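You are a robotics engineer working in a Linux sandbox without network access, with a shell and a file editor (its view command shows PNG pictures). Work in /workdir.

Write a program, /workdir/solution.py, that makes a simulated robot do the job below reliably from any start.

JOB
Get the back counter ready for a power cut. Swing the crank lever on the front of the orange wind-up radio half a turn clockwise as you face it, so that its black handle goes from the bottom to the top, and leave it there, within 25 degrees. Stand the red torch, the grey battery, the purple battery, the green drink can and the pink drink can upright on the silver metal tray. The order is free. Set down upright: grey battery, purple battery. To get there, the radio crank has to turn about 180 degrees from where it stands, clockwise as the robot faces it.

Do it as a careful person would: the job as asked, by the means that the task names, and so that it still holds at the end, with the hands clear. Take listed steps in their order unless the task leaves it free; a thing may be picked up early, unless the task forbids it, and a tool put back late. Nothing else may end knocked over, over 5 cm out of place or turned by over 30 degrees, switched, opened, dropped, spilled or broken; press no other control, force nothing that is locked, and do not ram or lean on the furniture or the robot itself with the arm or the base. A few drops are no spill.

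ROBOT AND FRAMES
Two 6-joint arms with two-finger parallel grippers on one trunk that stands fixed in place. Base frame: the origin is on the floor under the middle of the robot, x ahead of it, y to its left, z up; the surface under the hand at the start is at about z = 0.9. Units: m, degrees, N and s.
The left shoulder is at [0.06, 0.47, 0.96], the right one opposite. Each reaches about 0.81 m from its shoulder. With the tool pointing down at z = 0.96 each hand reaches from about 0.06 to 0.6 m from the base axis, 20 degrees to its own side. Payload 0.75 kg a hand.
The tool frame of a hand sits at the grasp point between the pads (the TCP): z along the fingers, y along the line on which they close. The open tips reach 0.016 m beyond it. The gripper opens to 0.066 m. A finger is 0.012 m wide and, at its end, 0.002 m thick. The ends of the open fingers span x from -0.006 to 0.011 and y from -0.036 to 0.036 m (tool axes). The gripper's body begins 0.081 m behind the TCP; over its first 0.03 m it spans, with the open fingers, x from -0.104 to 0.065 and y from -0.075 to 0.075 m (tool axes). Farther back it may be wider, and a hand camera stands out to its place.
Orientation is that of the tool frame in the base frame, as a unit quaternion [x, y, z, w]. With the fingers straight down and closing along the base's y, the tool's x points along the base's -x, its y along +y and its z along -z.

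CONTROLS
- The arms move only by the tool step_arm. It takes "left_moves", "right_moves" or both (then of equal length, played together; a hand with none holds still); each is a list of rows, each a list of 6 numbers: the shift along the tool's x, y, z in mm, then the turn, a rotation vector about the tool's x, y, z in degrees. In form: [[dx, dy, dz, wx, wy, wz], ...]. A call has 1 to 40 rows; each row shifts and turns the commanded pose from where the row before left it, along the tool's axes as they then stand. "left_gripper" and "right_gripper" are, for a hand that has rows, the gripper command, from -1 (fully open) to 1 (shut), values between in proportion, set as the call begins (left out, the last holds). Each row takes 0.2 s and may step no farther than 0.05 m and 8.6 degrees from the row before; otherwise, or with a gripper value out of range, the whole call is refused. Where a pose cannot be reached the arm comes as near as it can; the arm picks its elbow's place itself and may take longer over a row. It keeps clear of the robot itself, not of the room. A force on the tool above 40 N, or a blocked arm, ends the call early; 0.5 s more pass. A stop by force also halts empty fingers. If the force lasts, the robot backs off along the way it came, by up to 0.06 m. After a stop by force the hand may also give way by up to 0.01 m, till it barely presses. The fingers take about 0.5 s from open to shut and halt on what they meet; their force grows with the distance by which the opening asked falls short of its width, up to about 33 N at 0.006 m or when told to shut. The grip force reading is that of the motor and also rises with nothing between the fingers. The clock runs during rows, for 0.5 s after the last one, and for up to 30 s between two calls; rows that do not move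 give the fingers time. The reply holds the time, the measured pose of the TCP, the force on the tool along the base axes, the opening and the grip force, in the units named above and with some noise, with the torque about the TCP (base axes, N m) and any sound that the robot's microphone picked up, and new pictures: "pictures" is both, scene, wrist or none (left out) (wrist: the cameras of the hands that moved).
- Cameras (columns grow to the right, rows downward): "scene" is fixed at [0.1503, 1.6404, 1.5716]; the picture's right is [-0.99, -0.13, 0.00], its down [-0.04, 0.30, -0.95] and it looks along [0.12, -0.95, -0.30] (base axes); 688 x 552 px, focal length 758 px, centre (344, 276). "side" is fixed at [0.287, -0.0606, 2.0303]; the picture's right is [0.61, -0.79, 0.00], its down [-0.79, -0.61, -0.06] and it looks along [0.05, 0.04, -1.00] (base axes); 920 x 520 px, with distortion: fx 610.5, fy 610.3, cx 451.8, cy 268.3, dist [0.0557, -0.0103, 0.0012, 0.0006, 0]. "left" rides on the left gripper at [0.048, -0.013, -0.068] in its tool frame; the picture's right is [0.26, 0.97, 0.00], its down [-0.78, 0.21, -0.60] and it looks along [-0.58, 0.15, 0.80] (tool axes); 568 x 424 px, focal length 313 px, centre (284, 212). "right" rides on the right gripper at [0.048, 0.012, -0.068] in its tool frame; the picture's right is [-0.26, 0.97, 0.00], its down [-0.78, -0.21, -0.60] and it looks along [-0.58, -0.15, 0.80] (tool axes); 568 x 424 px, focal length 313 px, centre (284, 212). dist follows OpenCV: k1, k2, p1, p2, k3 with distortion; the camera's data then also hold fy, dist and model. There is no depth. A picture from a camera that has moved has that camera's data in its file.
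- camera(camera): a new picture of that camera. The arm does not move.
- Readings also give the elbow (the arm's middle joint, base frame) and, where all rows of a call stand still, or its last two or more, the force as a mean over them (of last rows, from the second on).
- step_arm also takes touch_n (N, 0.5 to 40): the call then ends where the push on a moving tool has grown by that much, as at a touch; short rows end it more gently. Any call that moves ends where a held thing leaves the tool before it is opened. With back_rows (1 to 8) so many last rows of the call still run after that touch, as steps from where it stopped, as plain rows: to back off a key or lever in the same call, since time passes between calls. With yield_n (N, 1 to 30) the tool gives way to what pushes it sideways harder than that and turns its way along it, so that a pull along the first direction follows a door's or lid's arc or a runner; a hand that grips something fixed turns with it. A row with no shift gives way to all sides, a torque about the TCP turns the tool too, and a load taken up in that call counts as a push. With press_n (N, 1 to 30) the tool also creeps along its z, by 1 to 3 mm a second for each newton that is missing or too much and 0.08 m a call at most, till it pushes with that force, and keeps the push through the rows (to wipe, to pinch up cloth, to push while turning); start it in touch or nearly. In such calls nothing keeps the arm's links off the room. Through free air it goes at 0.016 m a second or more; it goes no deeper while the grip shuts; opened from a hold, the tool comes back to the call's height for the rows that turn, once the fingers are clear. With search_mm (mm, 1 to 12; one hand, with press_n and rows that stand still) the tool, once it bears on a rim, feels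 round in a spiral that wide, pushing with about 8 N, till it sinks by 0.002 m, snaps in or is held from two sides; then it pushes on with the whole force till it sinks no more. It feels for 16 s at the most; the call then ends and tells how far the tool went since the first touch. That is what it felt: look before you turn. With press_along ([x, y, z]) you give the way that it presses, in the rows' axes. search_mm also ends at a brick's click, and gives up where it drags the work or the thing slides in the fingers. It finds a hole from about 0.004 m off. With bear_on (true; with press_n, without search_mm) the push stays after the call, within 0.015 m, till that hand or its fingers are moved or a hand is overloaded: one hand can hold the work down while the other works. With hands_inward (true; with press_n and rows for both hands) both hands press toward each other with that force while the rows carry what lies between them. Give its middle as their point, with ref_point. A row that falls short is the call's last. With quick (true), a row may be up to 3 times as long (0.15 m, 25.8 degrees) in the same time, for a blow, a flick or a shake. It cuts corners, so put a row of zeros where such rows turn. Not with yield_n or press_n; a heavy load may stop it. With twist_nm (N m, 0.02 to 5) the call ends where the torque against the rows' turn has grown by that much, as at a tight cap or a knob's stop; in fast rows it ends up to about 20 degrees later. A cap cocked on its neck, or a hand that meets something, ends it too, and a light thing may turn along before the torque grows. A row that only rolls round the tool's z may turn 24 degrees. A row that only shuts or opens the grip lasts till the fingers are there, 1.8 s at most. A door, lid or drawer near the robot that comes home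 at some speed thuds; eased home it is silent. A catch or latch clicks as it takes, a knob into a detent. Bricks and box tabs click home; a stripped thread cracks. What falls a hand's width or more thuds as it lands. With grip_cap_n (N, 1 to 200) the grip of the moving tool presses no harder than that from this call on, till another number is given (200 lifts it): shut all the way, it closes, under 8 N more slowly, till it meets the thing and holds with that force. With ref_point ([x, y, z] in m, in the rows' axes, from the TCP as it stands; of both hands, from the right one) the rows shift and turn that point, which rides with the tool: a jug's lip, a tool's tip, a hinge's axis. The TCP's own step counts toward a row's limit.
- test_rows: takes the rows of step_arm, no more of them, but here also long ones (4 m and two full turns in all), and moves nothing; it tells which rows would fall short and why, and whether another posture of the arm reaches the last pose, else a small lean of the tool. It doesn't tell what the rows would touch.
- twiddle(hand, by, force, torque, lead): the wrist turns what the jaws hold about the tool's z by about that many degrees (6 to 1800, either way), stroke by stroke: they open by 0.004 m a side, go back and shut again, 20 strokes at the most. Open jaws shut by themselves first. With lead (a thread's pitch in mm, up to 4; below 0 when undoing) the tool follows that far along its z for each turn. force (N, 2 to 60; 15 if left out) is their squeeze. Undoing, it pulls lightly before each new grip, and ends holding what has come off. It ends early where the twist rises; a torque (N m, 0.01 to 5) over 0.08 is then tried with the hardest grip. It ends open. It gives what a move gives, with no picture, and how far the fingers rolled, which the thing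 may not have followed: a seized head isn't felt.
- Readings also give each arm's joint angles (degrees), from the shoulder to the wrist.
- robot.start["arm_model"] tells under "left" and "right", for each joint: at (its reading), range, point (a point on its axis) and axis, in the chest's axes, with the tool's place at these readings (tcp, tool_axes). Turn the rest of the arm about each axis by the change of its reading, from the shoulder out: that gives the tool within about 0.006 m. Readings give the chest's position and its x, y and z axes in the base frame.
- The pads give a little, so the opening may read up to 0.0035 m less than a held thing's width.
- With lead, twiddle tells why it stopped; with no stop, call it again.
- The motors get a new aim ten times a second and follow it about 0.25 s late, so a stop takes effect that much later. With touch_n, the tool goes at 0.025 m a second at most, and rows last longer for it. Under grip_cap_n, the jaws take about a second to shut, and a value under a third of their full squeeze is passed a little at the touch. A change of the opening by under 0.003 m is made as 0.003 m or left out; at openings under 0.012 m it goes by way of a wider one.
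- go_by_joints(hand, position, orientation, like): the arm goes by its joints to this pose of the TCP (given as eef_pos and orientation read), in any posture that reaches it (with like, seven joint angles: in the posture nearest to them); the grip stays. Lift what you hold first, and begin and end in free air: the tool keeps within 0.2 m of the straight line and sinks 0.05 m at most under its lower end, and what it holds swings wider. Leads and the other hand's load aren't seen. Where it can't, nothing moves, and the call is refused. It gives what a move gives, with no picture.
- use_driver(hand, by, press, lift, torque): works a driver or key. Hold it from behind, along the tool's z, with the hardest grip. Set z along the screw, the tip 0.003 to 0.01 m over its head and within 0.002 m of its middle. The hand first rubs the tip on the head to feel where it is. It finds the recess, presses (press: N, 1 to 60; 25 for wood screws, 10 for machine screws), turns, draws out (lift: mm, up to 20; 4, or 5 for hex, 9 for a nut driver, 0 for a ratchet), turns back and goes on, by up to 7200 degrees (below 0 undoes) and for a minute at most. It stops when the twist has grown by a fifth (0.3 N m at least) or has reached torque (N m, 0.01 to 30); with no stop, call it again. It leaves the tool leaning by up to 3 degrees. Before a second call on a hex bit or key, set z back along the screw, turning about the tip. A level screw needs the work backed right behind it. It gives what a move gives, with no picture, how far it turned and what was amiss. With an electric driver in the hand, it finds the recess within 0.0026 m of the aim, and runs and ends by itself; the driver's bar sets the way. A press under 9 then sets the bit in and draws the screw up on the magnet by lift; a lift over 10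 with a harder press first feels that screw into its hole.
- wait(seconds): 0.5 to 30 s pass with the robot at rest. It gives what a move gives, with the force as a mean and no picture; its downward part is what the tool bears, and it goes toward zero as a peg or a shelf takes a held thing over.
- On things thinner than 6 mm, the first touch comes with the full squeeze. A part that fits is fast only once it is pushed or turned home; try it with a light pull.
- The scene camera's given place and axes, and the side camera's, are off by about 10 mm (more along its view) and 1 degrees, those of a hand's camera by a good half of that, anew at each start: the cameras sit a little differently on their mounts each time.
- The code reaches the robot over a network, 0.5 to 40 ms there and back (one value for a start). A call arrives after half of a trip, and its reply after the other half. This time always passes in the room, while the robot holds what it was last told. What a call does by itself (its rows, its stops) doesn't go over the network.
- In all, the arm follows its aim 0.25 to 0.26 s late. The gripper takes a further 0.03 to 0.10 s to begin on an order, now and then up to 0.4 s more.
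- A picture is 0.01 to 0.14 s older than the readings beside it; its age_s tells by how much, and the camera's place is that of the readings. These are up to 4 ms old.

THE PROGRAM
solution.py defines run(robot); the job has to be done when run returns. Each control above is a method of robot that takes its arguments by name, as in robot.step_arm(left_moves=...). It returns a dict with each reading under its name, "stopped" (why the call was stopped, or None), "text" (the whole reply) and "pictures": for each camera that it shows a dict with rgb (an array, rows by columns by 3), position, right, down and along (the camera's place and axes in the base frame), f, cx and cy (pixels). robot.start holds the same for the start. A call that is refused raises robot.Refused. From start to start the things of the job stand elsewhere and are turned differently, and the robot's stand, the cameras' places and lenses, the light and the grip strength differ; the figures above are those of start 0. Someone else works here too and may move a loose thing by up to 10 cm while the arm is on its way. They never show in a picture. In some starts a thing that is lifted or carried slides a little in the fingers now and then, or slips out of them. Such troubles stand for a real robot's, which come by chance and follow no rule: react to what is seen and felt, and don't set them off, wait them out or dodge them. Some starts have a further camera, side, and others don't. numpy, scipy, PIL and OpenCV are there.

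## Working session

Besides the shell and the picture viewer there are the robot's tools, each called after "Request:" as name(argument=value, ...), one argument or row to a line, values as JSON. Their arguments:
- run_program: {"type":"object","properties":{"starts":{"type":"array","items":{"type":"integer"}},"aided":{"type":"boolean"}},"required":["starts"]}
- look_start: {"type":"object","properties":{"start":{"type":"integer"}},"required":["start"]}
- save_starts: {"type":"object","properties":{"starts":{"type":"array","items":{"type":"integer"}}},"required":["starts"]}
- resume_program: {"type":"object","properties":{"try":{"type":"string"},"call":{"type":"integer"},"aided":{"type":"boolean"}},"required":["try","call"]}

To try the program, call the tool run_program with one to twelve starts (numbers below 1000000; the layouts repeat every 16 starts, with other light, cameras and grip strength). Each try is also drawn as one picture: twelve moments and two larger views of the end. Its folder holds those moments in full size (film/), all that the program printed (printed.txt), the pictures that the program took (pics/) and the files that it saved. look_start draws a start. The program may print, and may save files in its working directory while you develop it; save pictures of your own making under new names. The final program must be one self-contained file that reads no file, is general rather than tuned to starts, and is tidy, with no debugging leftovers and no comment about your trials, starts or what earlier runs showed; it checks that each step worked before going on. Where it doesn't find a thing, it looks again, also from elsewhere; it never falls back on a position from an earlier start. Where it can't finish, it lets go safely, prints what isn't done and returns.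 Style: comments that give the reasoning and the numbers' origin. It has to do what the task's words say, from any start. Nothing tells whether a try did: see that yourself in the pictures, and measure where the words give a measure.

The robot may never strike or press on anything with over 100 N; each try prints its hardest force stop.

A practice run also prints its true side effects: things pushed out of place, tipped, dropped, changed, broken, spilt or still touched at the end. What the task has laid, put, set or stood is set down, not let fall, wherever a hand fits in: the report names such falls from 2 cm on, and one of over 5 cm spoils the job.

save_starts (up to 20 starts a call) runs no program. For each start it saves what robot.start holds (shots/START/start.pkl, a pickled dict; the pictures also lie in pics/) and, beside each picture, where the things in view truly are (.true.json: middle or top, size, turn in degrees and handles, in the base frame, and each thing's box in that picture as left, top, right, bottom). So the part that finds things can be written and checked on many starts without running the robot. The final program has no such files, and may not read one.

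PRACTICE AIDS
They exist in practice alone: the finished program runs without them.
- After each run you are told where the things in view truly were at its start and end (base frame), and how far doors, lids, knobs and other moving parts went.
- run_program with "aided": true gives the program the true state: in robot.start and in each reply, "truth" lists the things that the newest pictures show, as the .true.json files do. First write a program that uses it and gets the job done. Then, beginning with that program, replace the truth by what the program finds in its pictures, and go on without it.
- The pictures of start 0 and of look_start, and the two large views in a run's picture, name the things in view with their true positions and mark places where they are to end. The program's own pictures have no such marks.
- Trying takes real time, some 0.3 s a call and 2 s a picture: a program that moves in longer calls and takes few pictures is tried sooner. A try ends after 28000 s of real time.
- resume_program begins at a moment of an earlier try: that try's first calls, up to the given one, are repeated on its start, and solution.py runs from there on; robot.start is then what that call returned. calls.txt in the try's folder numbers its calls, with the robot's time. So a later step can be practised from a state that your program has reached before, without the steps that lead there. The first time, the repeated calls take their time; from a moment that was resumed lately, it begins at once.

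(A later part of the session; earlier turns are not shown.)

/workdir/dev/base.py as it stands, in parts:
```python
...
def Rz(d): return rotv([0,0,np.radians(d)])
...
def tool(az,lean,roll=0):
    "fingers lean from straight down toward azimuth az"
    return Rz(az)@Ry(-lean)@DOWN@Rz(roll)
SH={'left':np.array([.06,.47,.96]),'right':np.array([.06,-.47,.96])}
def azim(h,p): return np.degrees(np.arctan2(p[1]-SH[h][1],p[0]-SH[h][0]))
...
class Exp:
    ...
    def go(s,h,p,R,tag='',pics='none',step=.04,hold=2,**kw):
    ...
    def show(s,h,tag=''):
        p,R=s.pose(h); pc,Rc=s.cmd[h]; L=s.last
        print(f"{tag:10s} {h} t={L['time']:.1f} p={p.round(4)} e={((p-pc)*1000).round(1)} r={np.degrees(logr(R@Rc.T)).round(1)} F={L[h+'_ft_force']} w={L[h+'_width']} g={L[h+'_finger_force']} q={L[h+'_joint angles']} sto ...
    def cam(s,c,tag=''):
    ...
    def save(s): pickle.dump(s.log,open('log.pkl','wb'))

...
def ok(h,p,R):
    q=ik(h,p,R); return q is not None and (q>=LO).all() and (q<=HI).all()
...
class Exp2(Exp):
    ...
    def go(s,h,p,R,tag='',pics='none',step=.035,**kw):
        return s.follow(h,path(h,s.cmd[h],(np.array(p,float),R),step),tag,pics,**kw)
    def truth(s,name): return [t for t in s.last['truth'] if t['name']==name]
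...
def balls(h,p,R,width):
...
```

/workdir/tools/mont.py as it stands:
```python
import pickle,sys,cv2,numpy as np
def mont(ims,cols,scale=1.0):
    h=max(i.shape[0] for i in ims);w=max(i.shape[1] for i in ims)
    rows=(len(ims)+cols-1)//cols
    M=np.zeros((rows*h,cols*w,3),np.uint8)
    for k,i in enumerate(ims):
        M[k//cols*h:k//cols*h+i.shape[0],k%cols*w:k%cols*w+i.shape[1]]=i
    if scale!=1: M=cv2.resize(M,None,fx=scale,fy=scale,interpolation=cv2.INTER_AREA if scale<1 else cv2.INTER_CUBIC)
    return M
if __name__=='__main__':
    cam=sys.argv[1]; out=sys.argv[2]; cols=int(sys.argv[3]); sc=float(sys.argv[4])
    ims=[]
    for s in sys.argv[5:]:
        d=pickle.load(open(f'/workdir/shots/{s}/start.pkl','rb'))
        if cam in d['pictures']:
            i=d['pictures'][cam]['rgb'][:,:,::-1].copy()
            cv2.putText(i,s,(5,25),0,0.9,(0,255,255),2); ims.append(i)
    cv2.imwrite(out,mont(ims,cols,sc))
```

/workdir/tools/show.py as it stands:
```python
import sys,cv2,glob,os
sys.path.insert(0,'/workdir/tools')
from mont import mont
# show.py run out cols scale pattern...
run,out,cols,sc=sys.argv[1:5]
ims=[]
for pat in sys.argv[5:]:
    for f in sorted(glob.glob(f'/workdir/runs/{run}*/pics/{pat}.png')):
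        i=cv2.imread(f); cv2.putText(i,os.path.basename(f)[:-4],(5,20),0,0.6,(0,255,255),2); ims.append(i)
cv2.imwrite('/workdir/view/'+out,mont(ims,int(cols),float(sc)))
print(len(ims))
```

View /workdir/view/a.png

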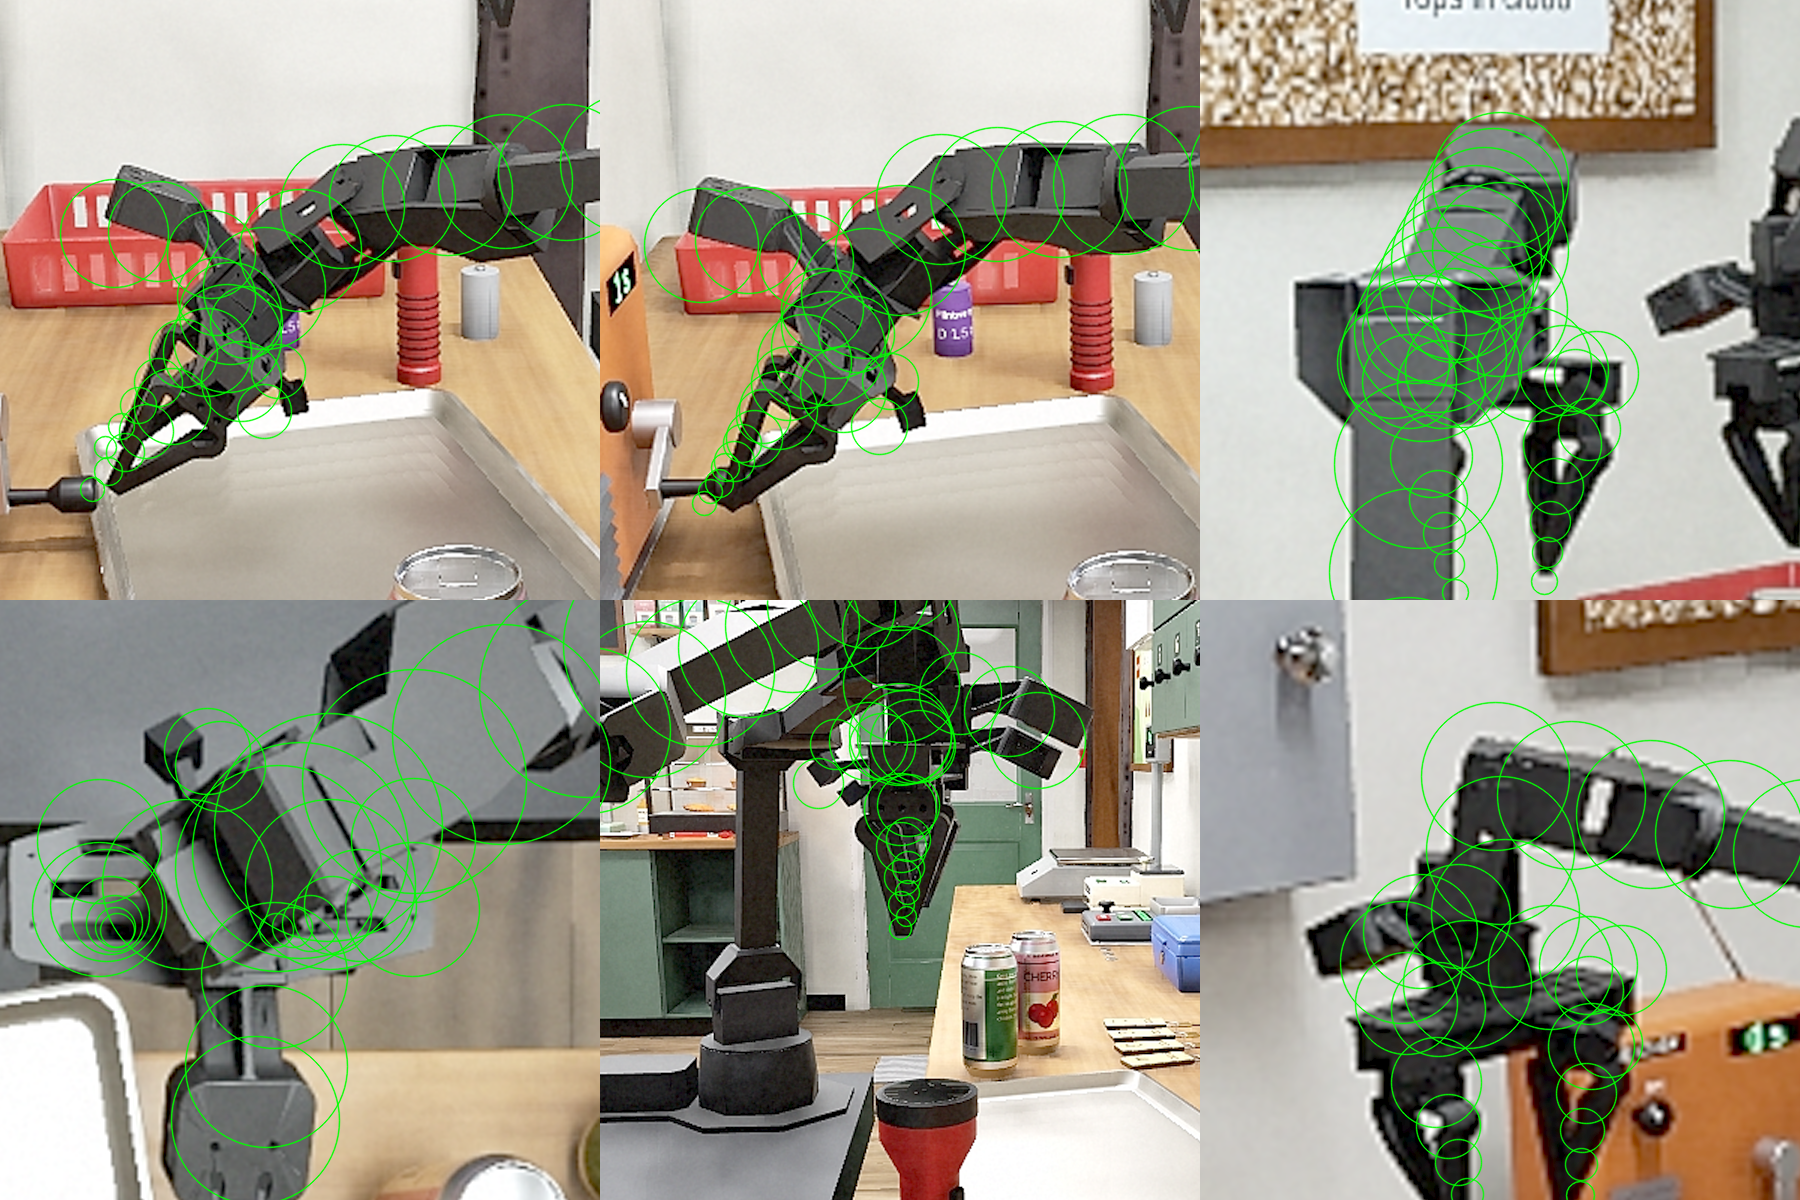

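```bash
cd /workdir; cat > dev/e3.py <<'E'
def clear(e,h,p,R,skip):
    C,r=balls(h,p,R,.066); m=1
    for t in e.T:
        if t['name'] in('drink can','torch','torch battery') and t is not skip:
            d=np.hypot(np.maximum(np.linalg.norm(C[:,:2]-t['centre'][:2],axis=1)-t['size'][0]/2,0),np.maximum(C[:,2]-t['foot_top_z'][1],0))-r
            m=min(m,d.min())
    return m
def run(robot):
    e=Exp2(robot); e.T=robot.start['truth']
    rng=np.random.default_rng(int(robot.start['left_eef_pos'][0]*1e4))
    try:
        def polar(h,az,r,z,lean):
            az*=1 if h=='right' else -1
            p=SH[h]+Rz(az)@[r,0,0]; p[2]=z; return p,tool(az,lean)
        for h in SH:
            for az in(50,25,0):
                e.go(h,*polar(h,az,.2,1.27,12),'survey',pics='wrist')
        # crank
        c=e.truth('radio crank')[0]; H=np.array(c['handles'][0]); h='left' if H[1]>-.02 else 'right'
        A=azim(h,H)*.6; R=tool(A,55)
        e.go(h,H+Rz(A)@[-.25,0,.19],tool(azim(h,H),20),'crank_far',pics='wrist')
        for d in([-.12,0,.06],[-.05,0,.03]):
            if clear(e,h,H+Rz(A)@d,R,None)>.015: e.go(h,H+Rz(A)@d,R,'crank',pics='wrist')
        e.go(h,H+Rz(A)@[-.2,0,.2],tool(azim(h,H),30),'up')
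        e.go(h,*polar(h,25,.2,1.27,12),'up')
        for k in range(5):
            e.T=e.last['truth']
            L=sorted([t for t in e.T if t['name'] in('drink can','torch','torch battery')],key=lambda t:t['centre'][1])
            if k>=len(L): break
            t=L[k]; G=np.array(t['centre']); h='left' if t['name']=='drink can' else 'right'
            G[2]={'drink can':.99,'torch':.965,'torch battery':.94}[t['name']]
            az=azim(h,G); lean=rng.uniform(30,55); r=np.linalg.norm((G-SH[h])[:2])
            while not ok(h,G,tool(az,lean)) and lean<60: lean+=3
            R=tool(az,lean)
            high=polar(h,abs(az)*np.sign(az)*(1 if h=='right' else -1),max(r-.16,.17),1.13,10)
            if e.go(h,*high,'high_'+t['name'],pics='wrist') is None: continue
            a=np.radians(max(lean,45)); u=Rz(az)@[-np.sin(a),0,np.cos(a)]
            P=[G+u*d for d in(.18,.11,.05)]
            if not ok(h,P[0],R): continue
            e.go(h,[*P[0][:2],max(P[0][2],1.11)],R,'over')
            for p in P[1:]:
                if min(clear(e,h,p+u*s,R,t) for s in(0,.03,.06))<.015: break
                e.go(h,p+rng.normal(size=3)*.003,R,'near_'+t['name'],pics='wrist')
            e.go(h,[*P[0][:2],max(P[0][2],1.12)],R,'over')
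    finally:
        e.save()
E
cat dev/base.py dev/e3.py | sed 's/^        print(f"{tag:10s}/        if L["stopped"]: print(f"{tag:10s}/' > solution.py
```

```text
(no output)
```

Request:
run_program(
  starts=[1,2,3,5],
  aided=true,
)

```text
start 1: the program ran to its end; ended at 64 s after 32 calls; force stops 0; side effects: none; picture: runs/005_start1/film.png
truly, at the start (base frame, m): radio crank middle [0.707, -0.16, 0.961], turned to 0.0 degrees (shut 0.0, open 360.0); torch battery middle [0.499, -0.315, 0.93], turned 85.0 degrees; baking tray middle [0.462, -0.105, 0.909], turned 3.0 degrees; torch middle [0.362, -0.361, 0.975], turned 51.0 degrees; torch battery middle [0.56, -0.293, 0.93], turned -6.0 degrees; drink can middle [0.393, 0.206, 0.967], turned -157.0 degrees; drink can middle [0.559, 0.103, 0.967], turned -95.0 degrees; pod key middle [0.616, 0.407, 0.904], turned -90.0 degrees; pod key middle [0.616, 0.35, 0.904], turned -84.0 degrees; pod key middle [0.616, 0.293, 0.904], turned -78.0 degrees; pod key middle [0.615, 0.237, 0.904], turned -72.0 degrees; petty cash box lid middle [0.723, 0.62, 0.976], turned to -0.0 degrees (shut 0.0, open 105.0); petty cash box middle [0.725, 0.62, 0.926], turned -90.0 degrees; silver coin middle [0.585, 0.8, 0.901], turned 90.0 degrees
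truly, at the end (base frame, m): radio crank middle [0.707, -0.16, 0.961], turned to 0.0 degrees (shut 0.0, open 360.0); torch battery middle [0.499, -0.315, 0.93], turned 85.0 degrees; baking tray middle [0.462, -0.105, 0.909], turned 3.0 degrees; torch middle [0.362, -0.361, 0.975], turned 51.0 degrees; torch battery middle [0.56, -0.293, 0.93], turned -6.0 degrees; drink can middle [0.393, 0.206, 0.967], turned -157.0 degrees; drink can middle [0.559, 0.103, 0.967], turned -95.0 degrees; pod key middle [0.616, 0.293, 0.904], turned -78.0 degrees; pod key middle [0.615, 0.237, 0.904], turned -72.0 degrees; pod key middle [0.616, 0.35, 0.904], turned -84.0 degrees; pod key middle [0.616, 0.407, 0.904], turned -90.0 degrees; wind-up radio power switch middle [0.72, -0.05, 1.035], turned to 0.0 degrees (shut 0.0, open 90.0)
truly, parts that move: radio crank turns from 0 (shut) to 360 (open) degrees: 0 at the start, 0 to 0 on the way, 0 at the end; petty cash box lid turns from 0 (shut) to 105 (open) degrees: -0 at the start, -0 to -0 on the way, -0 at the end; wind-up radio power switch turns from 0 (shut) to 90 (open) degrees: 0 at the start, 0 to 0 on the way, 0 at the end

start 2: the program ran to its end; ended at 70 s after 34 calls; force stops 0; side effects: none; picture: runs/005_start2/film.png
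truly, at the start (base frame, m): radio crank middle [0.707, -0.16, 0.961], turned to 0.0 degrees (shut 0.0, open 360.0); torch battery middle [0.519, -0.614, 0.93], turned -22.0 degrees; baking tray middle [0.408, -0.135, 0.909], turned -87.0 degrees; torch middle [0.41, -0.465, 0.975], turned -179.0 degrees; torch battery middle [0.596, -0.366, 0.93], turned -98.0 degrees; drink can middle [0.389, 0.263, 0.967], turned 38.0 degrees; drink can middle [0.363, 0.148, 0.967], turned 133.0 degrees; pod key middle [0.586, 0.3, 0.904], turned -90.0 degrees; pod key middle [0.586, 0.243, 0.904], turned -84.0 degrees
truly, at the end (base frame, m): radio crank middle [0.707, -0.16, 0.961], turned to 0.0 degrees (shut 0.0, open 360.0); torch battery middle [0.519, -0.614, 0.93], turned -22.0 degrees; baking tray middle [0.408, -0.135, 0.909], turned -87.0 degrees; torch middle [0.41, -0.465, 0.975], turned -179.0 degrees; torch battery middle [0.596, -0.366, 0.93], turned -98.0 degrees; drink can middle [0.389, 0.263, 0.967], turned 38.0 degrees; drink can middle [0.363, 0.148, 0.967], turned 133.0 degrees; pod key middle [0.586, 0.3, 0.904], turned -90.0 degrees; pod key middle [0.586, 0.243, 0.904], turned -84.0 degrees; pod key middle [0.586, 0.186, 0.904], turned -78.0 degrees; pod key middle [0.585, 0.13, 0.904], turned -72.0 degrees; wind-up radio power switch middle [0.72, -0.05, 1.035], turned to 0.0 degrees (shut 0.0, open 90.0)
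truly, parts that move: radio crank turns from 0 (shut) to 360 (open) degrees: 0 at the start, 0 to 0 on the way, 0 at the end; wind-up radio power switch turns from 0 (shut) to 90 (open) degrees: 0 at the start, 0 to 0 on the way, 0 at the end

start 3: the program ran to its end; ended at 74 s after 36 calls; force stops 0; side effects: none; picture: runs/005_start3/film.png
truly, at the start (base frame, m): radio crank middle [0.657, 0.09, 0.961], turned to 0.0 degrees (shut 0.0, open 360.0); torch battery middle [0.412, -0.322, 0.93], turned 139.0 degrees; baking tray middle [0.458, 0.031, 0.909], turned 15.0 degrees; torch middle [0.35, -0.215, 0.975], turned -152.0 degrees; torch battery middle [0.571, -0.219, 0.93], turned -39.0 degrees; drink can middle [0.386, 0.47, 0.967], turned -135.0 degrees; drink can middle [0.451, 0.289, 0.967], turned 16.0 degrees; pod key middle [0.533, 0.38, 0.904], turned -72.0 degrees; wind-up radio power switch middle [0.67, 0.2, 1.035], turned to 0.0 degrees (shut 0.0, open 90.0)
truly, at the end (base frame, m): radio crank middle [0.657, 0.09, 0.961], turned to 0.0 degrees (shut 0.0, open 360.0); torch battery middle [0.412, -0.322, 0.93], turned 139.0 degrees; baking tray middle [0.458, 0.031, 0.909], turned 15.0 degrees; torch middle [0.35, -0.215, 0.975], turned -152.0 degrees; torch battery middle [0.571, -0.219, 0.93], turned -39.0 degrees; drink can middle [0.386, 0.47, 0.967], turned -135.0 degrees; drink can middle [0.451, 0.289, 0.967], turned 16.0 degrees; pod key middle [0.534, 0.493, 0.904], turned -84.0 degrees; pod key middle [0.534, 0.436, 0.904], turned -78.0 degrees; pod key middle [0.534, 0.55, 0.904], turned -90.0 degrees; pod key middle [0.533, 0.38, 0.904], turned -72.0 degrees
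truly, parts that move: radio crank turns from 0 (shut) to 360 (open) degrees: 0 at the start, 0 to 0 on the way, 0 at the end; wind-up radio power switch turns from 0 (shut) to 90 (open) degrees: 0 at the start, 0 to 0 on the way, 0 at the end

start 5: the program ran to its end; ended at 69 s after 34 calls; force stops 0; side effects: none; picture: runs/005_start5/film.png
truly, at the start (base frame, m): radio crank middle [0.657, -0.11, 0.961], turned to 0.0 degrees (shut 0.0, open 360.0); torch battery middle [0.504, -0.434, 0.93], turned 68.0 degrees; baking tray middle [0.443, -0.106, 0.909], turned -68.0 degrees; torch middle [0.416, -0.398, 0.975], turned -16.0 degrees; torch battery middle [0.688, -0.394, 0.93], turned -2.0 degrees; drink can middle [0.445, 0.176, 0.967], turned -4.0 degrees; drink can middle [0.482, 0.272, 0.967], turned -169.0 degrees; pod key middle [0.675, 0.35, 0.904], turned -90.0 degrees; petty cash box lid middle [0.673, 0.67, 0.976], turned to -0.0 degrees (shut 0.0, open 105.0); pod key middle [0.675, 0.293, 0.904], turned -84.0 degrees; petty cash box middle [0.675, 0.67, 0.926], turned -90.0 degrees; pod key middle [0.675, 0.236, 0.904], turned -78.0 degrees; pod key middle [0.674, 0.18, 0.904], turned -72.0 degrees; wind-up radio power switch middle [0.67, 0.0, 1.035], turned to 0.0 degrees (shut 0.0, open 90.0)
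truly, at the end (base frame, m): radio crank middle [0.657, -0.11, 0.961], turned to 0.0 degrees (shut 0.0, open 360.0); torch battery middle [0.504, -0.434, 0.93], turned 68.0 degrees; baking tray middle [0.443, -0.106, 0.909], turned -68.0 degrees; torch middle [0.416, -0.398, 0.975], turned -16.0 degrees; torch battery middle [0.688, -0.394, 0.93], turned -2.0 degrees; drink can middle [0.445, 0.176, 0.967], turned -4.0 degrees; drink can middle [0.482, 0.272, 0.967], turned -169.0 degrees; pod key middle [0.675, 0.35, 0.904], turned -90.0 degrees; pod key middle [0.675, 0.293, 0.904], turned -84.0 degrees; pod key middle [0.675, 0.236, 0.904], turned -78.0 degrees; pod key middle [0.674, 0.18, 0.904], turned -72.0 degrees; post tray middle [0.585, -0.75, 0.932], turned -90.0 degrees; wind-up radio power switch middle [0.67, 0.0, 1.035], turned to 0.0 degrees (shut 0.0, open 90.0)
truly, parts that move: radio crank turns from 0 (shut) to 360 (open) degrees: 0 at the start, 0 to 0 on the way, 0 at the end; petty cash box lid turns from 0 (shut) to 105 (open) degrees: -0 at the start, -0 to -0 on the way, -0 at the end; wind-up radio power switch turns from 0 (shut) to 90 (open) degrees: 0 at the start, 0 to 0 on the way, 0 at the end
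```

```bash
ls /workdir/runs; df -h /workdir | tail -1
```

```text
003_start0
004_start4
005_start1
005_start2
005_start3
005_start5
/dev/vda        252G  1.9G   80G   3% /
```

Request:
run_program(
  starts=[16,20,6,7,8,9,10,11,12,13,14,15],
  aided=true,
)

```text
start 16: the program ran to its end; ended at 62 s after 30 calls; force stops 0; side effects: none; picture: runs/006_start16/film.png
truly, at the start (base frame, m): radio crank middle [0.657, 0.09, 0.961], turned to 0.0 degrees (shut 0.0, open 360.0); torch battery middle [0.308, -0.386, 0.93], turned -103.0 degrees; baking tray middle [0.475, 0.037, 0.909], turned 82.0 degrees; torch middle [0.38, -0.243, 0.975], turned 52.0 degrees; torch battery middle [0.503, -0.314, 0.93], turned 45.0 degrees; drink can middle [0.364, 0.408, 0.967], turned 133.0 degrees; drink can middle [0.368, 0.303, 0.967], turned -91.0 degrees; pod key middle [0.565, 0.309, 0.904], turned -72.0 degrees; wind-up radio power switch middle [0.67, 0.2, 1.035], turned to 0.0 degrees (shut 0.0, open 90.0); pod key middle [0.566, 0.365, 0.904], turned -78.0 degrees; pod key middle [0.566, 0.422, 0.904], turned -84.0 degrees; pod key middle [0.566, 0.479, 0.904], turned -90.0 degrees
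truly, at the end (base frame, m): radio crank middle [0.657, 0.09, 0.961], turned to 0.0 degrees (shut 0.0, open 360.0); torch battery middle [0.308, -0.386, 0.93], turned -103.0 degrees; baking tray middle [0.475, 0.037, 0.909], turned 82.0 degrees; torch middle [0.38, -0.243, 0.975], turned 52.0 degrees; torch battery middle [0.503, -0.314, 0.93], turned 45.0 degrees; drink can middle [0.364, 0.408, 0.967], turned 133.0 degrees; drink can middle [0.368, 0.303, 0.967], turned -91.0 degrees; pod key middle [0.566, 0.422, 0.904], turned -84.0 degrees; pod key middle [0.566, 0.479, 0.904], turned -90.0 degrees; pod key middle [0.566, 0.365, 0.904], turned -78.0 degrees; pod key middle [0.565, 0.309, 0.904], turned -72.0 degrees
truly, parts that move: radio crank turns from 0 (shut) to 360 (open) degrees: 0 at the start, 0 to 0 on the way, 0 at the end; wind-up radio power switch turns from 0 (shut) to 90 (open) degrees: 0 at the start, 0 to 0 on the way, 0 at the end

start 20: the program ran to its end; ended at 69 s after 35 calls; force stops 0; side effects: none; picture: runs/006_start20/film.png
truly, at the start (base frame, m): radio crank middle [0.657, 0.14, 0.961], turned to 0.0 degrees (shut 0.0, open 360.0); torch battery middle [0.341, -0.252, 0.93], turned -22.0 degrees; baking tray middle [0.479, 0.142, 0.909], turned 102.0 degrees; torch middle [0.402, -0.143, 0.975], turned 105.0 degrees; torch battery middle [0.511, -0.242, 0.93], turned -160.0 degrees; drink can middle [0.344, 0.523, 0.967], turned -59.0 degrees; drink can middle [0.433, 0.468, 0.967], turned -3.0 degrees; wind-up radio power switch middle [0.67, 0.25, 1.035], turned to 0.0 degrees (shut 0.0, open 90.0); pod key middle [0.599, 0.43, 0.904], turned -72.0 degrees; pod key middle [0.6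, 0.486, 0.904], turned -78.0 degrees
truly, at the end (base frame, m): radio crank middle [0.657, 0.14, 0.961], turned to 0.0 degrees (shut 0.0, open 360.0); torch battery middle [0.341, -0.252, 0.93], turned -22.0 degrees; baking tray middle [0.479, 0.142, 0.909], turned 102.0 degrees; torch middle [0.402, -0.143, 0.975], turned 105.0 degrees; torch battery middle [0.511, -0.242, 0.93], turned -160.0 degrees; drink can middle [0.344, 0.523, 0.967], turned -59.0 degrees; drink can middle [0.433, 0.468, 0.967], turned -3.0 degrees; pod key middle [0.6, 0.486, 0.904], turned -78.0 degrees; pod key middle [0.6, 0.543, 0.904], turned -84.0 degrees; pod key middle [0.599, 0.43, 0.904], turned -72.0 degrees; pod key middle [0.6, 0.6, 0.904], turned -90.0 degrees; post tray middle [0.585, -0.5, 0.932], turned -90.0 degrees
truly, parts that move: radio crank turns from 0 (shut) to 360 (open) degrees: 0 at the start, 0 to 0 on the way, 0 at the end; wind-up radio power switch turns from 0 (shut) to 90 (open) degrees: 0 at the start, 0 to 0 on the way, 0 at the end

start 6: the program ran to its end; ended at 73 s after 35 calls; force stops 0; side effects: none; picture: runs/006_start6/film.png
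truly, at the start (base frame, m): radio crank middle [0.657, 0.09, 0.961], turned to 0.0 degrees (shut 0.0, open 360.0); torch battery middle [0.436, -0.276, 0.93], turned 2.0 degrees; baking tray middle [0.387, 0.072, 0.909], turned -77.0 degrees; torch middle [0.285, -0.231, 0.975], turned 58.0 degrees; torch battery middle [0.562, -0.21, 0.93], turned -134.0 degrees; drink can middle [0.324, 0.351, 0.967], turned -179.0 degrees; drink can middle [0.375, 0.442, 0.967], turned 24.0 degrees; pod key middle [0.535, 0.38, 0.904], turned -72.0 degrees; wind-up radio power switch middle [0.67, 0.2, 1.035], turned to 0.0 degrees (shut 0.0, open 90.0); pod key middle [0.536, 0.436, 0.904], turned -78.0 degrees
truly, at the end (base frame, m): radio crank middle [0.657, 0.09, 0.961], turned to 0.0 degrees (shut 0.0, open 360.0); torch battery middle [0.436, -0.276, 0.93], turned 2.0 degrees; baking tray middle [0.387, 0.072, 0.909], turned -77.0 degrees; torch middle [0.285, -0.231, 0.975], turned 58.0 degrees; torch battery middle [0.562, -0.21, 0.93], turned -134.0 degrees; drink can middle [0.324, 0.351, 0.967], turned -179.0 degrees; drink can middle [0.375, 0.442, 0.967], turned 24.0 degrees; pod key middle [0.536, 0.436, 0.904], turned -78.0 degrees; pod key middle [0.536, 0.493, 0.904], turned -84.0 degrees; pod key middle [0.535, 0.38, 0.904], turned -72.0 degrees; pod key middle [0.536, 0.55, 0.904], turned -90.0 degrees; post tray middle [0.585, -0.55, 0.932], turned -90.0 degrees
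truly, parts that move: radio crank turns from 0 (shut) to 360 (open) degrees: 0 at the start, 0 to 0 on the way, 0 at the end; wind-up radio power switch turns from 0 (shut) to 90 (open) degrees: 0 at the start, 0 to 0 on the way, 0 at the end

start 7: the program ran to its end; ended at 73 s after 36 calls; force stops 0; side effects: none; picture: runs/006_start7/film.png
truly, at the start (base frame, m): radio crank middle [0.707, 0.14, 0.961], turned to 0.0 degrees (shut 0.0, open 360.0); torch battery middle [0.442, -0.279, 0.93], turned 131.0 degrees; baking tray middle [0.554, 0.101, 0.909], turned 91.0 degrees; torch middle [0.354, -0.107, 0.975], turned -111.0 degrees; torch battery middle [0.554, -0.133, 0.93], turned -88.0 degrees; drink can middle [0.572, 0.522, 0.967], turned -87.0 degrees; drink can middle [0.551, 0.427, 0.967], turned -86.0 degrees; wind-up radio power switch middle [0.72, 0.25, 1.035], turned to 0.0 degrees (shut 0.0, open 90.0)
truly, at the end (base frame, m): radio crank middle [0.707, 0.14, 0.961], turned to 0.0 degrees (shut 0.0, open 360.0); torch battery middle [0.442, -0.279, 0.93], turned 131.0 degrees; baking tray middle [0.554, 0.101, 0.909], turned 91.0 degrees; torch middle [0.354, -0.107, 0.975], turned -111.0 degrees; torch battery middle [0.554, -0.133, 0.93], turned -88.0 degrees; drink can middle [0.572, 0.522, 0.967], turned -87.0 degrees; drink can middle [0.551, 0.427, 0.967], turned -86.0 degrees; pod key middle [0.728, 0.543, 0.904], turned -84.0 degrees; pod key middle [0.728, 0.486, 0.904], turned -78.0 degrees; pod key middle [0.728, 0.6, 0.904], turned -90.0 degrees; pod key middle [0.727, 0.43, 0.904], turned -72.0 degrees; wind-up radio power switch middle [0.72, 0.25, 1.035], turned to 0.0 degrees (shut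 0.0, open 90.0)
truly, parts that move: radio crank turns from 0 (shut) to 360 (open) degrees: 0 at the start, 0 to 0 on the way, 0 at the end; wind-up radio power switch turns from 0 (shut) to 90 (open) degrees: 0 at the start, 0 to 0 on the way, 0 at the end; petty cash box lid turns from 0 (shut) to 105 (open) degrees: -0 at the start, -0 to -0 on the way, -0 at the end

start 8: the program ran to its end; ended at 65 s after 31 calls; force stops 0; side effects: none; picture: runs/006_start8/film.png
truly, at the start (base frame, m): radio crank middle [0.707, 0.14, 0.961], turned to 0.0 degrees (shut 0.0, open 360.0); torch battery middle [0.504, -0.3, 0.93], turned 107.0 degrees; baking tray middle [0.484, -0.008, 0.909], turned -5.0 degrees; torch middle [0.334, -0.369, 0.975], turned 44.0 degrees; torch battery middle [0.467, -0.229, 0.93], turned -177.0 degrees; drink can middle [0.331, 0.406, 0.967], turned 176.0 degrees; drink can middle [0.42, 0.23, 0.967], turned 32.0 degrees; pod key middle [0.615, 0.324, 0.904], turned -72.0 degrees
truly, at the end (base frame, m): radio crank middle [0.707, 0.14, 0.961], turned to 0.0 degrees (shut 0.0, open 360.0); torch battery middle [0.504, -0.3, 0.93], turned 107.0 degrees; baking tray middle [0.484, -0.008, 0.909], turned -5.0 degrees; torch middle [0.334, -0.369, 0.975], turned 44.0 degrees; torch battery middle [0.467, -0.229, 0.93], turned -177.0 degrees; drink can middle [0.331, 0.406, 0.967], turned 176.0 degrees; drink can middle [0.42, 0.23, 0.967], turned 32.0 degrees; post tray middle [0.635, -0.5, 0.932], turned -90.0 degrees; pod key middle [0.616, 0.437, 0.904], turned -84.0 degrees; pod key middle [0.616, 0.494, 0.904], turned -90.0 degrees; pod key middle [0.616, 0.38, 0.904], turned -78.0 degrees
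truly, parts that move: radio crank turns from 0 (shut) to 360 (open) degrees: 0 at the start, 0 to 0 on the way, 0 at the end; wind-up radio power switch turns from 0 (shut) to 90 (open) degrees: 0 at the start, 0 to 0 on the way, 0 at the end

start 9: the program ran to its end; ended at 60 s after 31 calls; force stops 0; side effects: none; picture: runs/006_start9/film.png
truly, at the start (base frame, m): radio crank middle [0.657, 0.04, 0.961], turned to 0.0 degrees (shut 0.0, open 360.0); torch battery middle [0.464, -0.27, 0.93], turned -125.0 degrees; baking tray middle [0.453, -0.009, 0.909], turned 162.0 degrees; torch middle [0.442, -0.361, 0.975], turned 6.0 degrees; torch battery middle [0.54, -0.308, 0.93], turned 175.0 degrees; drink can middle [0.35, 0.389, 0.967], turned 136.0 degrees; drink can middle [0.479, 0.392, 0.967], turned 95.0 degrees; wind-up radio power switch middle [0.67, 0.15, 1.035], turned to 0.0 degrees (shut 0.0, open 90.0); pod key middle [0.612, 0.33, 0.904], turned -72.0 degrees
truly, at the end (base frame, m): radio crank middle [0.657, 0.04, 0.961], turned to 0.0 degrees (shut 0.0, open 360.0); torch battery middle [0.464, -0.27, 0.93], turned -125.0 degrees; baking tray middle [0.453, -0.009, 0.909], turned 162.0 degrees; torch middle [0.442, -0.361, 0.975], turned 6.0 degrees; torch battery middle [0.54, -0.308, 0.93], turned 175.0 degrees; drink can middle [0.35, 0.389, 0.967], turned 136.0 degrees; drink can middle [0.479, 0.392, 0.967], turned 95.0 degrees; pod key middle [0.613, 0.443, 0.904], turned -84.0 degrees; pod key middle [0.613, 0.386, 0.904], turned -78.0 degrees; pod key middle [0.613, 0.5, 0.904], turned -90.0 degrees; pod key middle [0.612, 0.33, 0.904], turned -72.0 degrees; post tray middle [0.585, -0.6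, 0.932], turned -90.0 degrees; wind-up radio power switch middle [0.67, 0.15, 1.035], turned to 0.0 degrees (shut 0.0, open 90.0)
truly, parts that move: radio crank turns from 0 (shut) to 360 (open) degrees: 0 at the start, 0 to 0 on the way, 0 at the end; wind-up radio power switch turns from 0 (shut) to 90 (open) degrees: 0 at the start, 0 to 0 on the way, 0 at the end

start 10: the program ran to its end; ended at 57 s after 29 calls; force stops 0; side effects: none; picture: runs/006_start10/film.png
truly, at the start (base frame, m): radio crank middle [0.657, 0.09, 0.961], turned to 0.0 degrees (shut 0.0, open 360.0); torch battery middle [0.333, -0.348, 0.93], turned 74.0 degrees; baking tray middle [0.506, -0.01, 0.909], turned -107.0 degrees; torch middle [0.409, -0.344, 0.975], turned 66.0 degrees; torch battery middle [0.479, -0.378, 0.93], turned -158.0 degrees; drink can middle [0.314, 0.366, 0.967], turned -167.0 degrees; drink can middle [0.452, 0.281, 0.967], turned -90.0 degrees; pod key middle [0.565, 0.284, 0.904], turned -72.0 degrees; pod key middle [0.566, 0.34, 0.904], turned -78.0 degrees; wind-up radio power switch middle [0.67, 0.2, 1.035], turned to 0.0 degrees (shut 0.0, open 90.0); pod key middle [0.566, 0.397, 0.904], turned -84.0 degrees
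truly, at the end (base frame, m): radio crank middle [0.657, 0.09, 0.961], turned to 0.0 degrees (shut 0.0, open 360.0); torch battery middle [0.333, -0.348, 0.93], turned 74.0 degrees; baking tray middle [0.506, -0.01, 0.909], turned -107.0 degrees; torch middle [0.409, -0.344, 0.975], turned 66.0 degrees; torch battery middle [0.479, -0.378, 0.93], turned -158.0 degrees; drink can middle [0.314, 0.366, 0.967], turned -167.0 degrees; drink can middle [0.452, 0.281, 0.967], turned -90.0 degrees; post tray middle [0.585, -0.55, 0.932], turned -90.0 degrees; pod key middle [0.566, 0.397, 0.904], turned -84.0 degrees; pod key middle [0.566, 0.454, 0.904], turned -90.0 degrees; pod key middle [0.566, 0.34, 0.904], turned -78.0 degrees; pod key middle [0.565, 0.284, 0.904], turned -72.0 degrees
truly, parts that move: radio crank turns from 0 (shut) to 360 (open) degrees: 0 at the start, 0 to 0 on the way, 0 at the end; wind-up radio power switch turns from 0 (shut) to 90 (open) degrees: 0 at the start, 0 to 0 on the way, 0 at the end

start 11: the program ran to its end; ended at 67 s after 33 calls; force stops 0; side effects: none; picture: runs/006_start11/film.png
truly, at the start (base frame, m): radio crank middle [0.707, -0.06, 0.961], turned to 0.0 degrees (shut 0.0, open 360.0); torch battery middle [0.504, -0.425, 0.93], turned -14.0 degrees; baking tray middle [0.481, -0.014, 0.909], turned 8.0 degrees; torch middle [0.474, -0.337, 0.975], turned -178.0 degrees; torch battery middle [0.547, -0.265, 0.93], turned -126.0 degrees; drink can middle [0.361, 0.348, 0.967], turned 121.0 degrees; drink can middle [0.393, 0.243, 0.967], turned 161.0 degrees; pod key middle [0.615, 0.265, 0.904], turned -72.0 degrees; pod key middle [0.616, 0.321, 0.904], turned -78.0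 degrees; wind-up radio power switch middle [0.72, 0.05, 1.035], turned to 0.0 degrees (shut 0.0, open 90.0)
truly, at the end (base frame, m): radio crank middle [0.707, -0.06, 0.961], turned to 0.0 degrees (shut 0.0, open 360.0); torch battery middle [0.504, -0.425, 0.93], turned -14.0 degrees; baking tray middle [0.481, -0.014, 0.909], turned 8.0 degrees; torch middle [0.474, -0.337, 0.975], turned -178.0 degrees; torch battery middle [0.547, -0.265, 0.93], turned -126.0 degrees; drink can middle [0.361, 0.348, 0.967], turned 121.0 degrees; drink can middle [0.393, 0.243, 0.967], turned 161.0 degrees; pod key middle [0.616, 0.378, 0.904], turned -84.0 degrees; pod key middle [0.616, 0.435, 0.904], turned -90.0 degrees; pod key middle [0.616, 0.321, 0.904], turned -78.0 degrees; pod key middle [0.615, 0.265, 0.904], turned -72.0 degrees
truly, parts that move: radio crank turns from 0 (shut) to 360 (open) degrees: 0 at the start, 0 to 0 on the way, 0 at the end; wind-up radio power switch turns from 0 (shut) to 90 (open) degrees: 0 at the start, 0 to 0 on the way, 0 at the end

start 12: the program ran to its end; ended at 65 s after 31 calls; force stops 0; side effects: none; picture: runs/006_start12/film.png
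truly, at the start (base frame, m): radio crank middle [0.657, 0.14, 0.961], turned to 0.0 degrees (shut 0.0, open 360.0); torch battery middle [0.31, -0.302, 0.93], turned 109.0 degrees; baking tray middle [0.487, 0.164, 0.909], turned -178.0 degrees; torch middle [0.361, -0.21, 0.975], turned 24.0 degrees; torch battery middle [0.627, -0.199, 0.93], turned 52.0 degrees; drink can middle [0.319, 0.419, 0.967], turned 1.0 degrees; drink can middle [0.457, 0.412, 0.967], turned -74.0 degrees; wind-up radio power switch middle [0.67, 0.25, 1.035], turned to 0.0 degrees (shut 0.0, open 90.0); pod key middle [0.609, 0.43, 0.904], turned -72.0 degrees
truly, at the end (base frame, m): radio crank middle [0.657, 0.14, 0.961], turned to 0.0 degrees (shut 0.0, open 360.0); torch battery middle [0.31, -0.302, 0.93], turned 109.0 degrees; baking tray middle [0.487, 0.164, 0.909], turned -178.0 degrees; torch middle [0.361, -0.21, 0.975], turned 24.0 degrees; torch battery middle [0.627, -0.199, 0.93], turned 52.0 degrees; drink can middle [0.319, 0.419, 0.967], turned 1.0 degrees; drink can middle [0.457, 0.412, 0.967], turned -74.0 degrees; post tray middle [0.585, -0.5, 0.932], turned -90.0 degrees; pod key middle [0.609, 0.43, 0.904], turned -72.0 degrees; pod key middle [0.61, 0.486, 0.904], turned -78.0 degrees; pod key middle [0.61, 0.543, 0.904], turned -84.0 degrees
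truly, parts that move: radio crank turns from 0 (shut) to 360 (open) degrees: 0 at the start, 0 to 0 on the way, 0 at the end; wind-up radio power switch turns from 0 (shut) to 90 (open) degrees: 0 at the start, 0 to 0 on the way, 0 at the end

start 13: the program ran to its end; ended at 68 s after 34 calls; force stops 0; side effects: none; picture: runs/006_start13/film.png
truly, at the start (base frame, m): radio crank middle [0.707, 0.09, 0.961], turned to 0.0 degrees (shut 0.0, open 360.0); torch battery middle [0.55, -0.272, 0.93], turned -109.0 degrees; baking tray middle [0.486, 0.162, 0.909], turned 19.0 degrees; torch middle [0.511, -0.193, 0.975], turned -20.0 degrees; torch battery middle [0.59, -0.151, 0.93], turned -27.0 degrees; drink can middle [0.358, 0.552, 0.967], turned 108.0 degrees; drink can middle [0.414, 0.413, 0.967], turned -176.0 degrees; wind-up radio power switch middle [0.72, 0.2, 1.035], turned to 0.0 degrees (shut 0.0, open 90.0)
truly, at the end (base frame, m): radio crank middle [0.707, 0.09, 0.961], turned to 0.0 degrees (shut 0.0, open 360.0); torch battery middle [0.55, -0.272, 0.93], turned -109.0 degrees; baking tray middle [0.486, 0.162, 0.909], turned 19.0 degrees; torch middle [0.511, -0.193, 0.975], turned -20.0 degrees; torch battery middle [0.59, -0.151, 0.93], turned -27.0 degrees; drink can middle [0.358, 0.552, 0.967], turned 108.0 degrees; drink can middle [0.414, 0.413, 0.967], turned -176.0 degrees; post tray middle [0.635, -0.55, 0.932], turned -90.0 degrees; pod key middle [0.616, 0.504, 0.904], turned -78.0 degrees; pod key middle [0.616, 0.561, 0.904], turned -84.0 degrees; pod key middle [0.615, 0.448, 0.904], turned -72.0 degrees; pod key middle [0.616, 0.618, 0.904], turned -90.0 degrees
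truly, parts that move: radio crank turns from 0 (shut) to 360 (open) degrees: 0 at the start, 0 to 0 on the way, 0 at the end; wind-up radio power switch turns from 0 (shut) to 90 (open) degrees: 0 at the start, 0 to 0 on the way, 0 at the end

start 14: the program ran to its end; ended at 68 s after 34 calls; force stops 0; side effects: none; picture: runs/006_start14/film.png
truly, at the start (base frame, m): radio crank middle [0.657, 0.14, 0.961], turned to 0.0 degrees (shut 0.0, open 360.0); torch battery middle [0.566, -0.308, 0.93], turned 165.0 degrees; baking tray middle [0.44, 0.099, 0.909], turned 149.0 degrees; torch middle [0.411, -0.17, 0.975], turned -66.0 degrees; torch battery middle [0.483, -0.176, 0.93], turned 82.0 degrees; drink can middle [0.37, 0.519, 0.967], turned -3.0 degrees; drink can middle [0.547, 0.45, 0.967], turned 97.0 degrees; wind-up radio power switch middle [0.67, 0.25, 1.035], turned to 0.0 degrees (shut 0.0, open 90.0); pod key middle [0.694, 0.43, 0.904], turned -72.0 degrees
truly, at the end (base frame, m): radio crank middle [0.657, 0.14, 0.961], turned to 0.0 degrees (shut 0.0, open 360.0); torch battery middle [0.566, -0.308, 0.93], turned 165.0 degrees; baking tray middle [0.44, 0.099, 0.909], turned 149.0 degrees; torch middle [0.411, -0.17, 0.975], turned -66.0 degrees; torch battery middle [0.483, -0.176, 0.93], turned 82.0 degrees; drink can middle [0.37, 0.519, 0.967], turned -3.0 degrees; drink can middle [0.547, 0.45, 0.967], turned 97.0 degrees; post tray middle [0.585, -0.5, 0.933], turned -90.0 degrees
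truly, parts that move: radio crank turns from 0 (shut) to 360 (open) degrees: 0 at the start, 0 to 0 on the way, 0 at the end; wind-up radio power switch turns from 0 (shut) to 90 (open) degrees: 0 at the start, 0 to 0 on the way, 0 at the end; pod key cabinet door turns from 0 (shut) to 105 (open) degrees: 0 at the start, 0 to 0 on the way, 0 at the end

start 15: the program ran to its end; ended at 62 s after 31 calls; force stops 0; side effects: none; picture: runs/006_start15/film.png
truly, at the start (base frame, m): radio crank middle [0.707, -0.16, 0.961], turned to 0.0 degrees (shut 0.0, open 360.0); torch battery middle [0.517, -0.389, 0.93], turned -53.0 degrees; baking tray middle [0.477, -0.062, 0.909], turned -12.0 degrees; torch middle [0.419, -0.373, 0.975], turned 103.0 degrees; torch battery middle [0.624, -0.378, 0.93], turned -148.0 degrees; drink can middle [0.474, 0.19, 0.967], turned 5.0 degrees; drink can middle [0.447, 0.311, 0.967], turned -8.0 degrees; pod key middle [0.616, 0.436, 0.904], turned -90.0 degrees; pod key middle [0.616, 0.379, 0.904], turned -84.0 degrees; pod key middle [0.616, 0.322, 0.904], turned -78.0 degrees; pod key middle [0.615, 0.266, 0.904], turned -72.0 degrees; petty cash box lid middle [0.723, 0.62, 0.976], turned to -0.0 degrees (shut 0.0, open 105.0); petty cash box middle [0.725, 0.62, 0.926], turned -90.0 degrees; wind-up radio power switch middle [0.72, -0.05, 1.035], turned to 0.0 degrees (shut 0.0, open 90.0)
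truly, at the end (base frame, m): radio crank middle [0.707, -0.16, 0.961], turned to 0.0 degrees (shut 0.0, open 360.0); torch battery middle [0.517, -0.389, 0.93], turned -53.0 degrees; baking tray middle [0.477, -0.062, 0.909], turned -12.0 degrees; torch middle [0.419, -0.373, 0.975], turned 103.0 degrees; torch battery middle [0.624, -0.378, 0.93], turned -148.0 degrees; drink can middle [0.474, 0.19, 0.967], turned 5.0 degrees; drink can middle [0.447, 0.311, 0.967], turned -8.0 degrees; pod key middle [0.616, 0.379, 0.904], turned -84.0 degrees; pod key middle [0.616, 0.322, 0.904], turned -78.0 degrees; pod key middle [0.616, 0.436, 0.904], turned -90.0 degrees; pod key middle [0.615, 0.266, 0.904], turned -72.0 degrees
truly, parts that move: radio crank turns from 0 (shut) to 360 (open) degrees: 0 at the start, 0 to 0 on the way, 0 at the end; petty cash box lid turns from 0 (shut) to 105 (open) degrees: -0 at the start, -0 to -0 on the way, -0 at the end; wind-up radio power switch turns from 0 (shut) to 90 (open) degrees: 0 at the start, 0 to 0 on the way, 0 at the end
```

```bash
cd /workdir; cat runs/00[56]*/printed.txt | cut -c1-150 | head -20; python3 tools/show.py 005_start5 a.png 5 0.64 '00[1-9]_[lr]*' '0[1-9]*_[lr]*'
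```

```text
22
```

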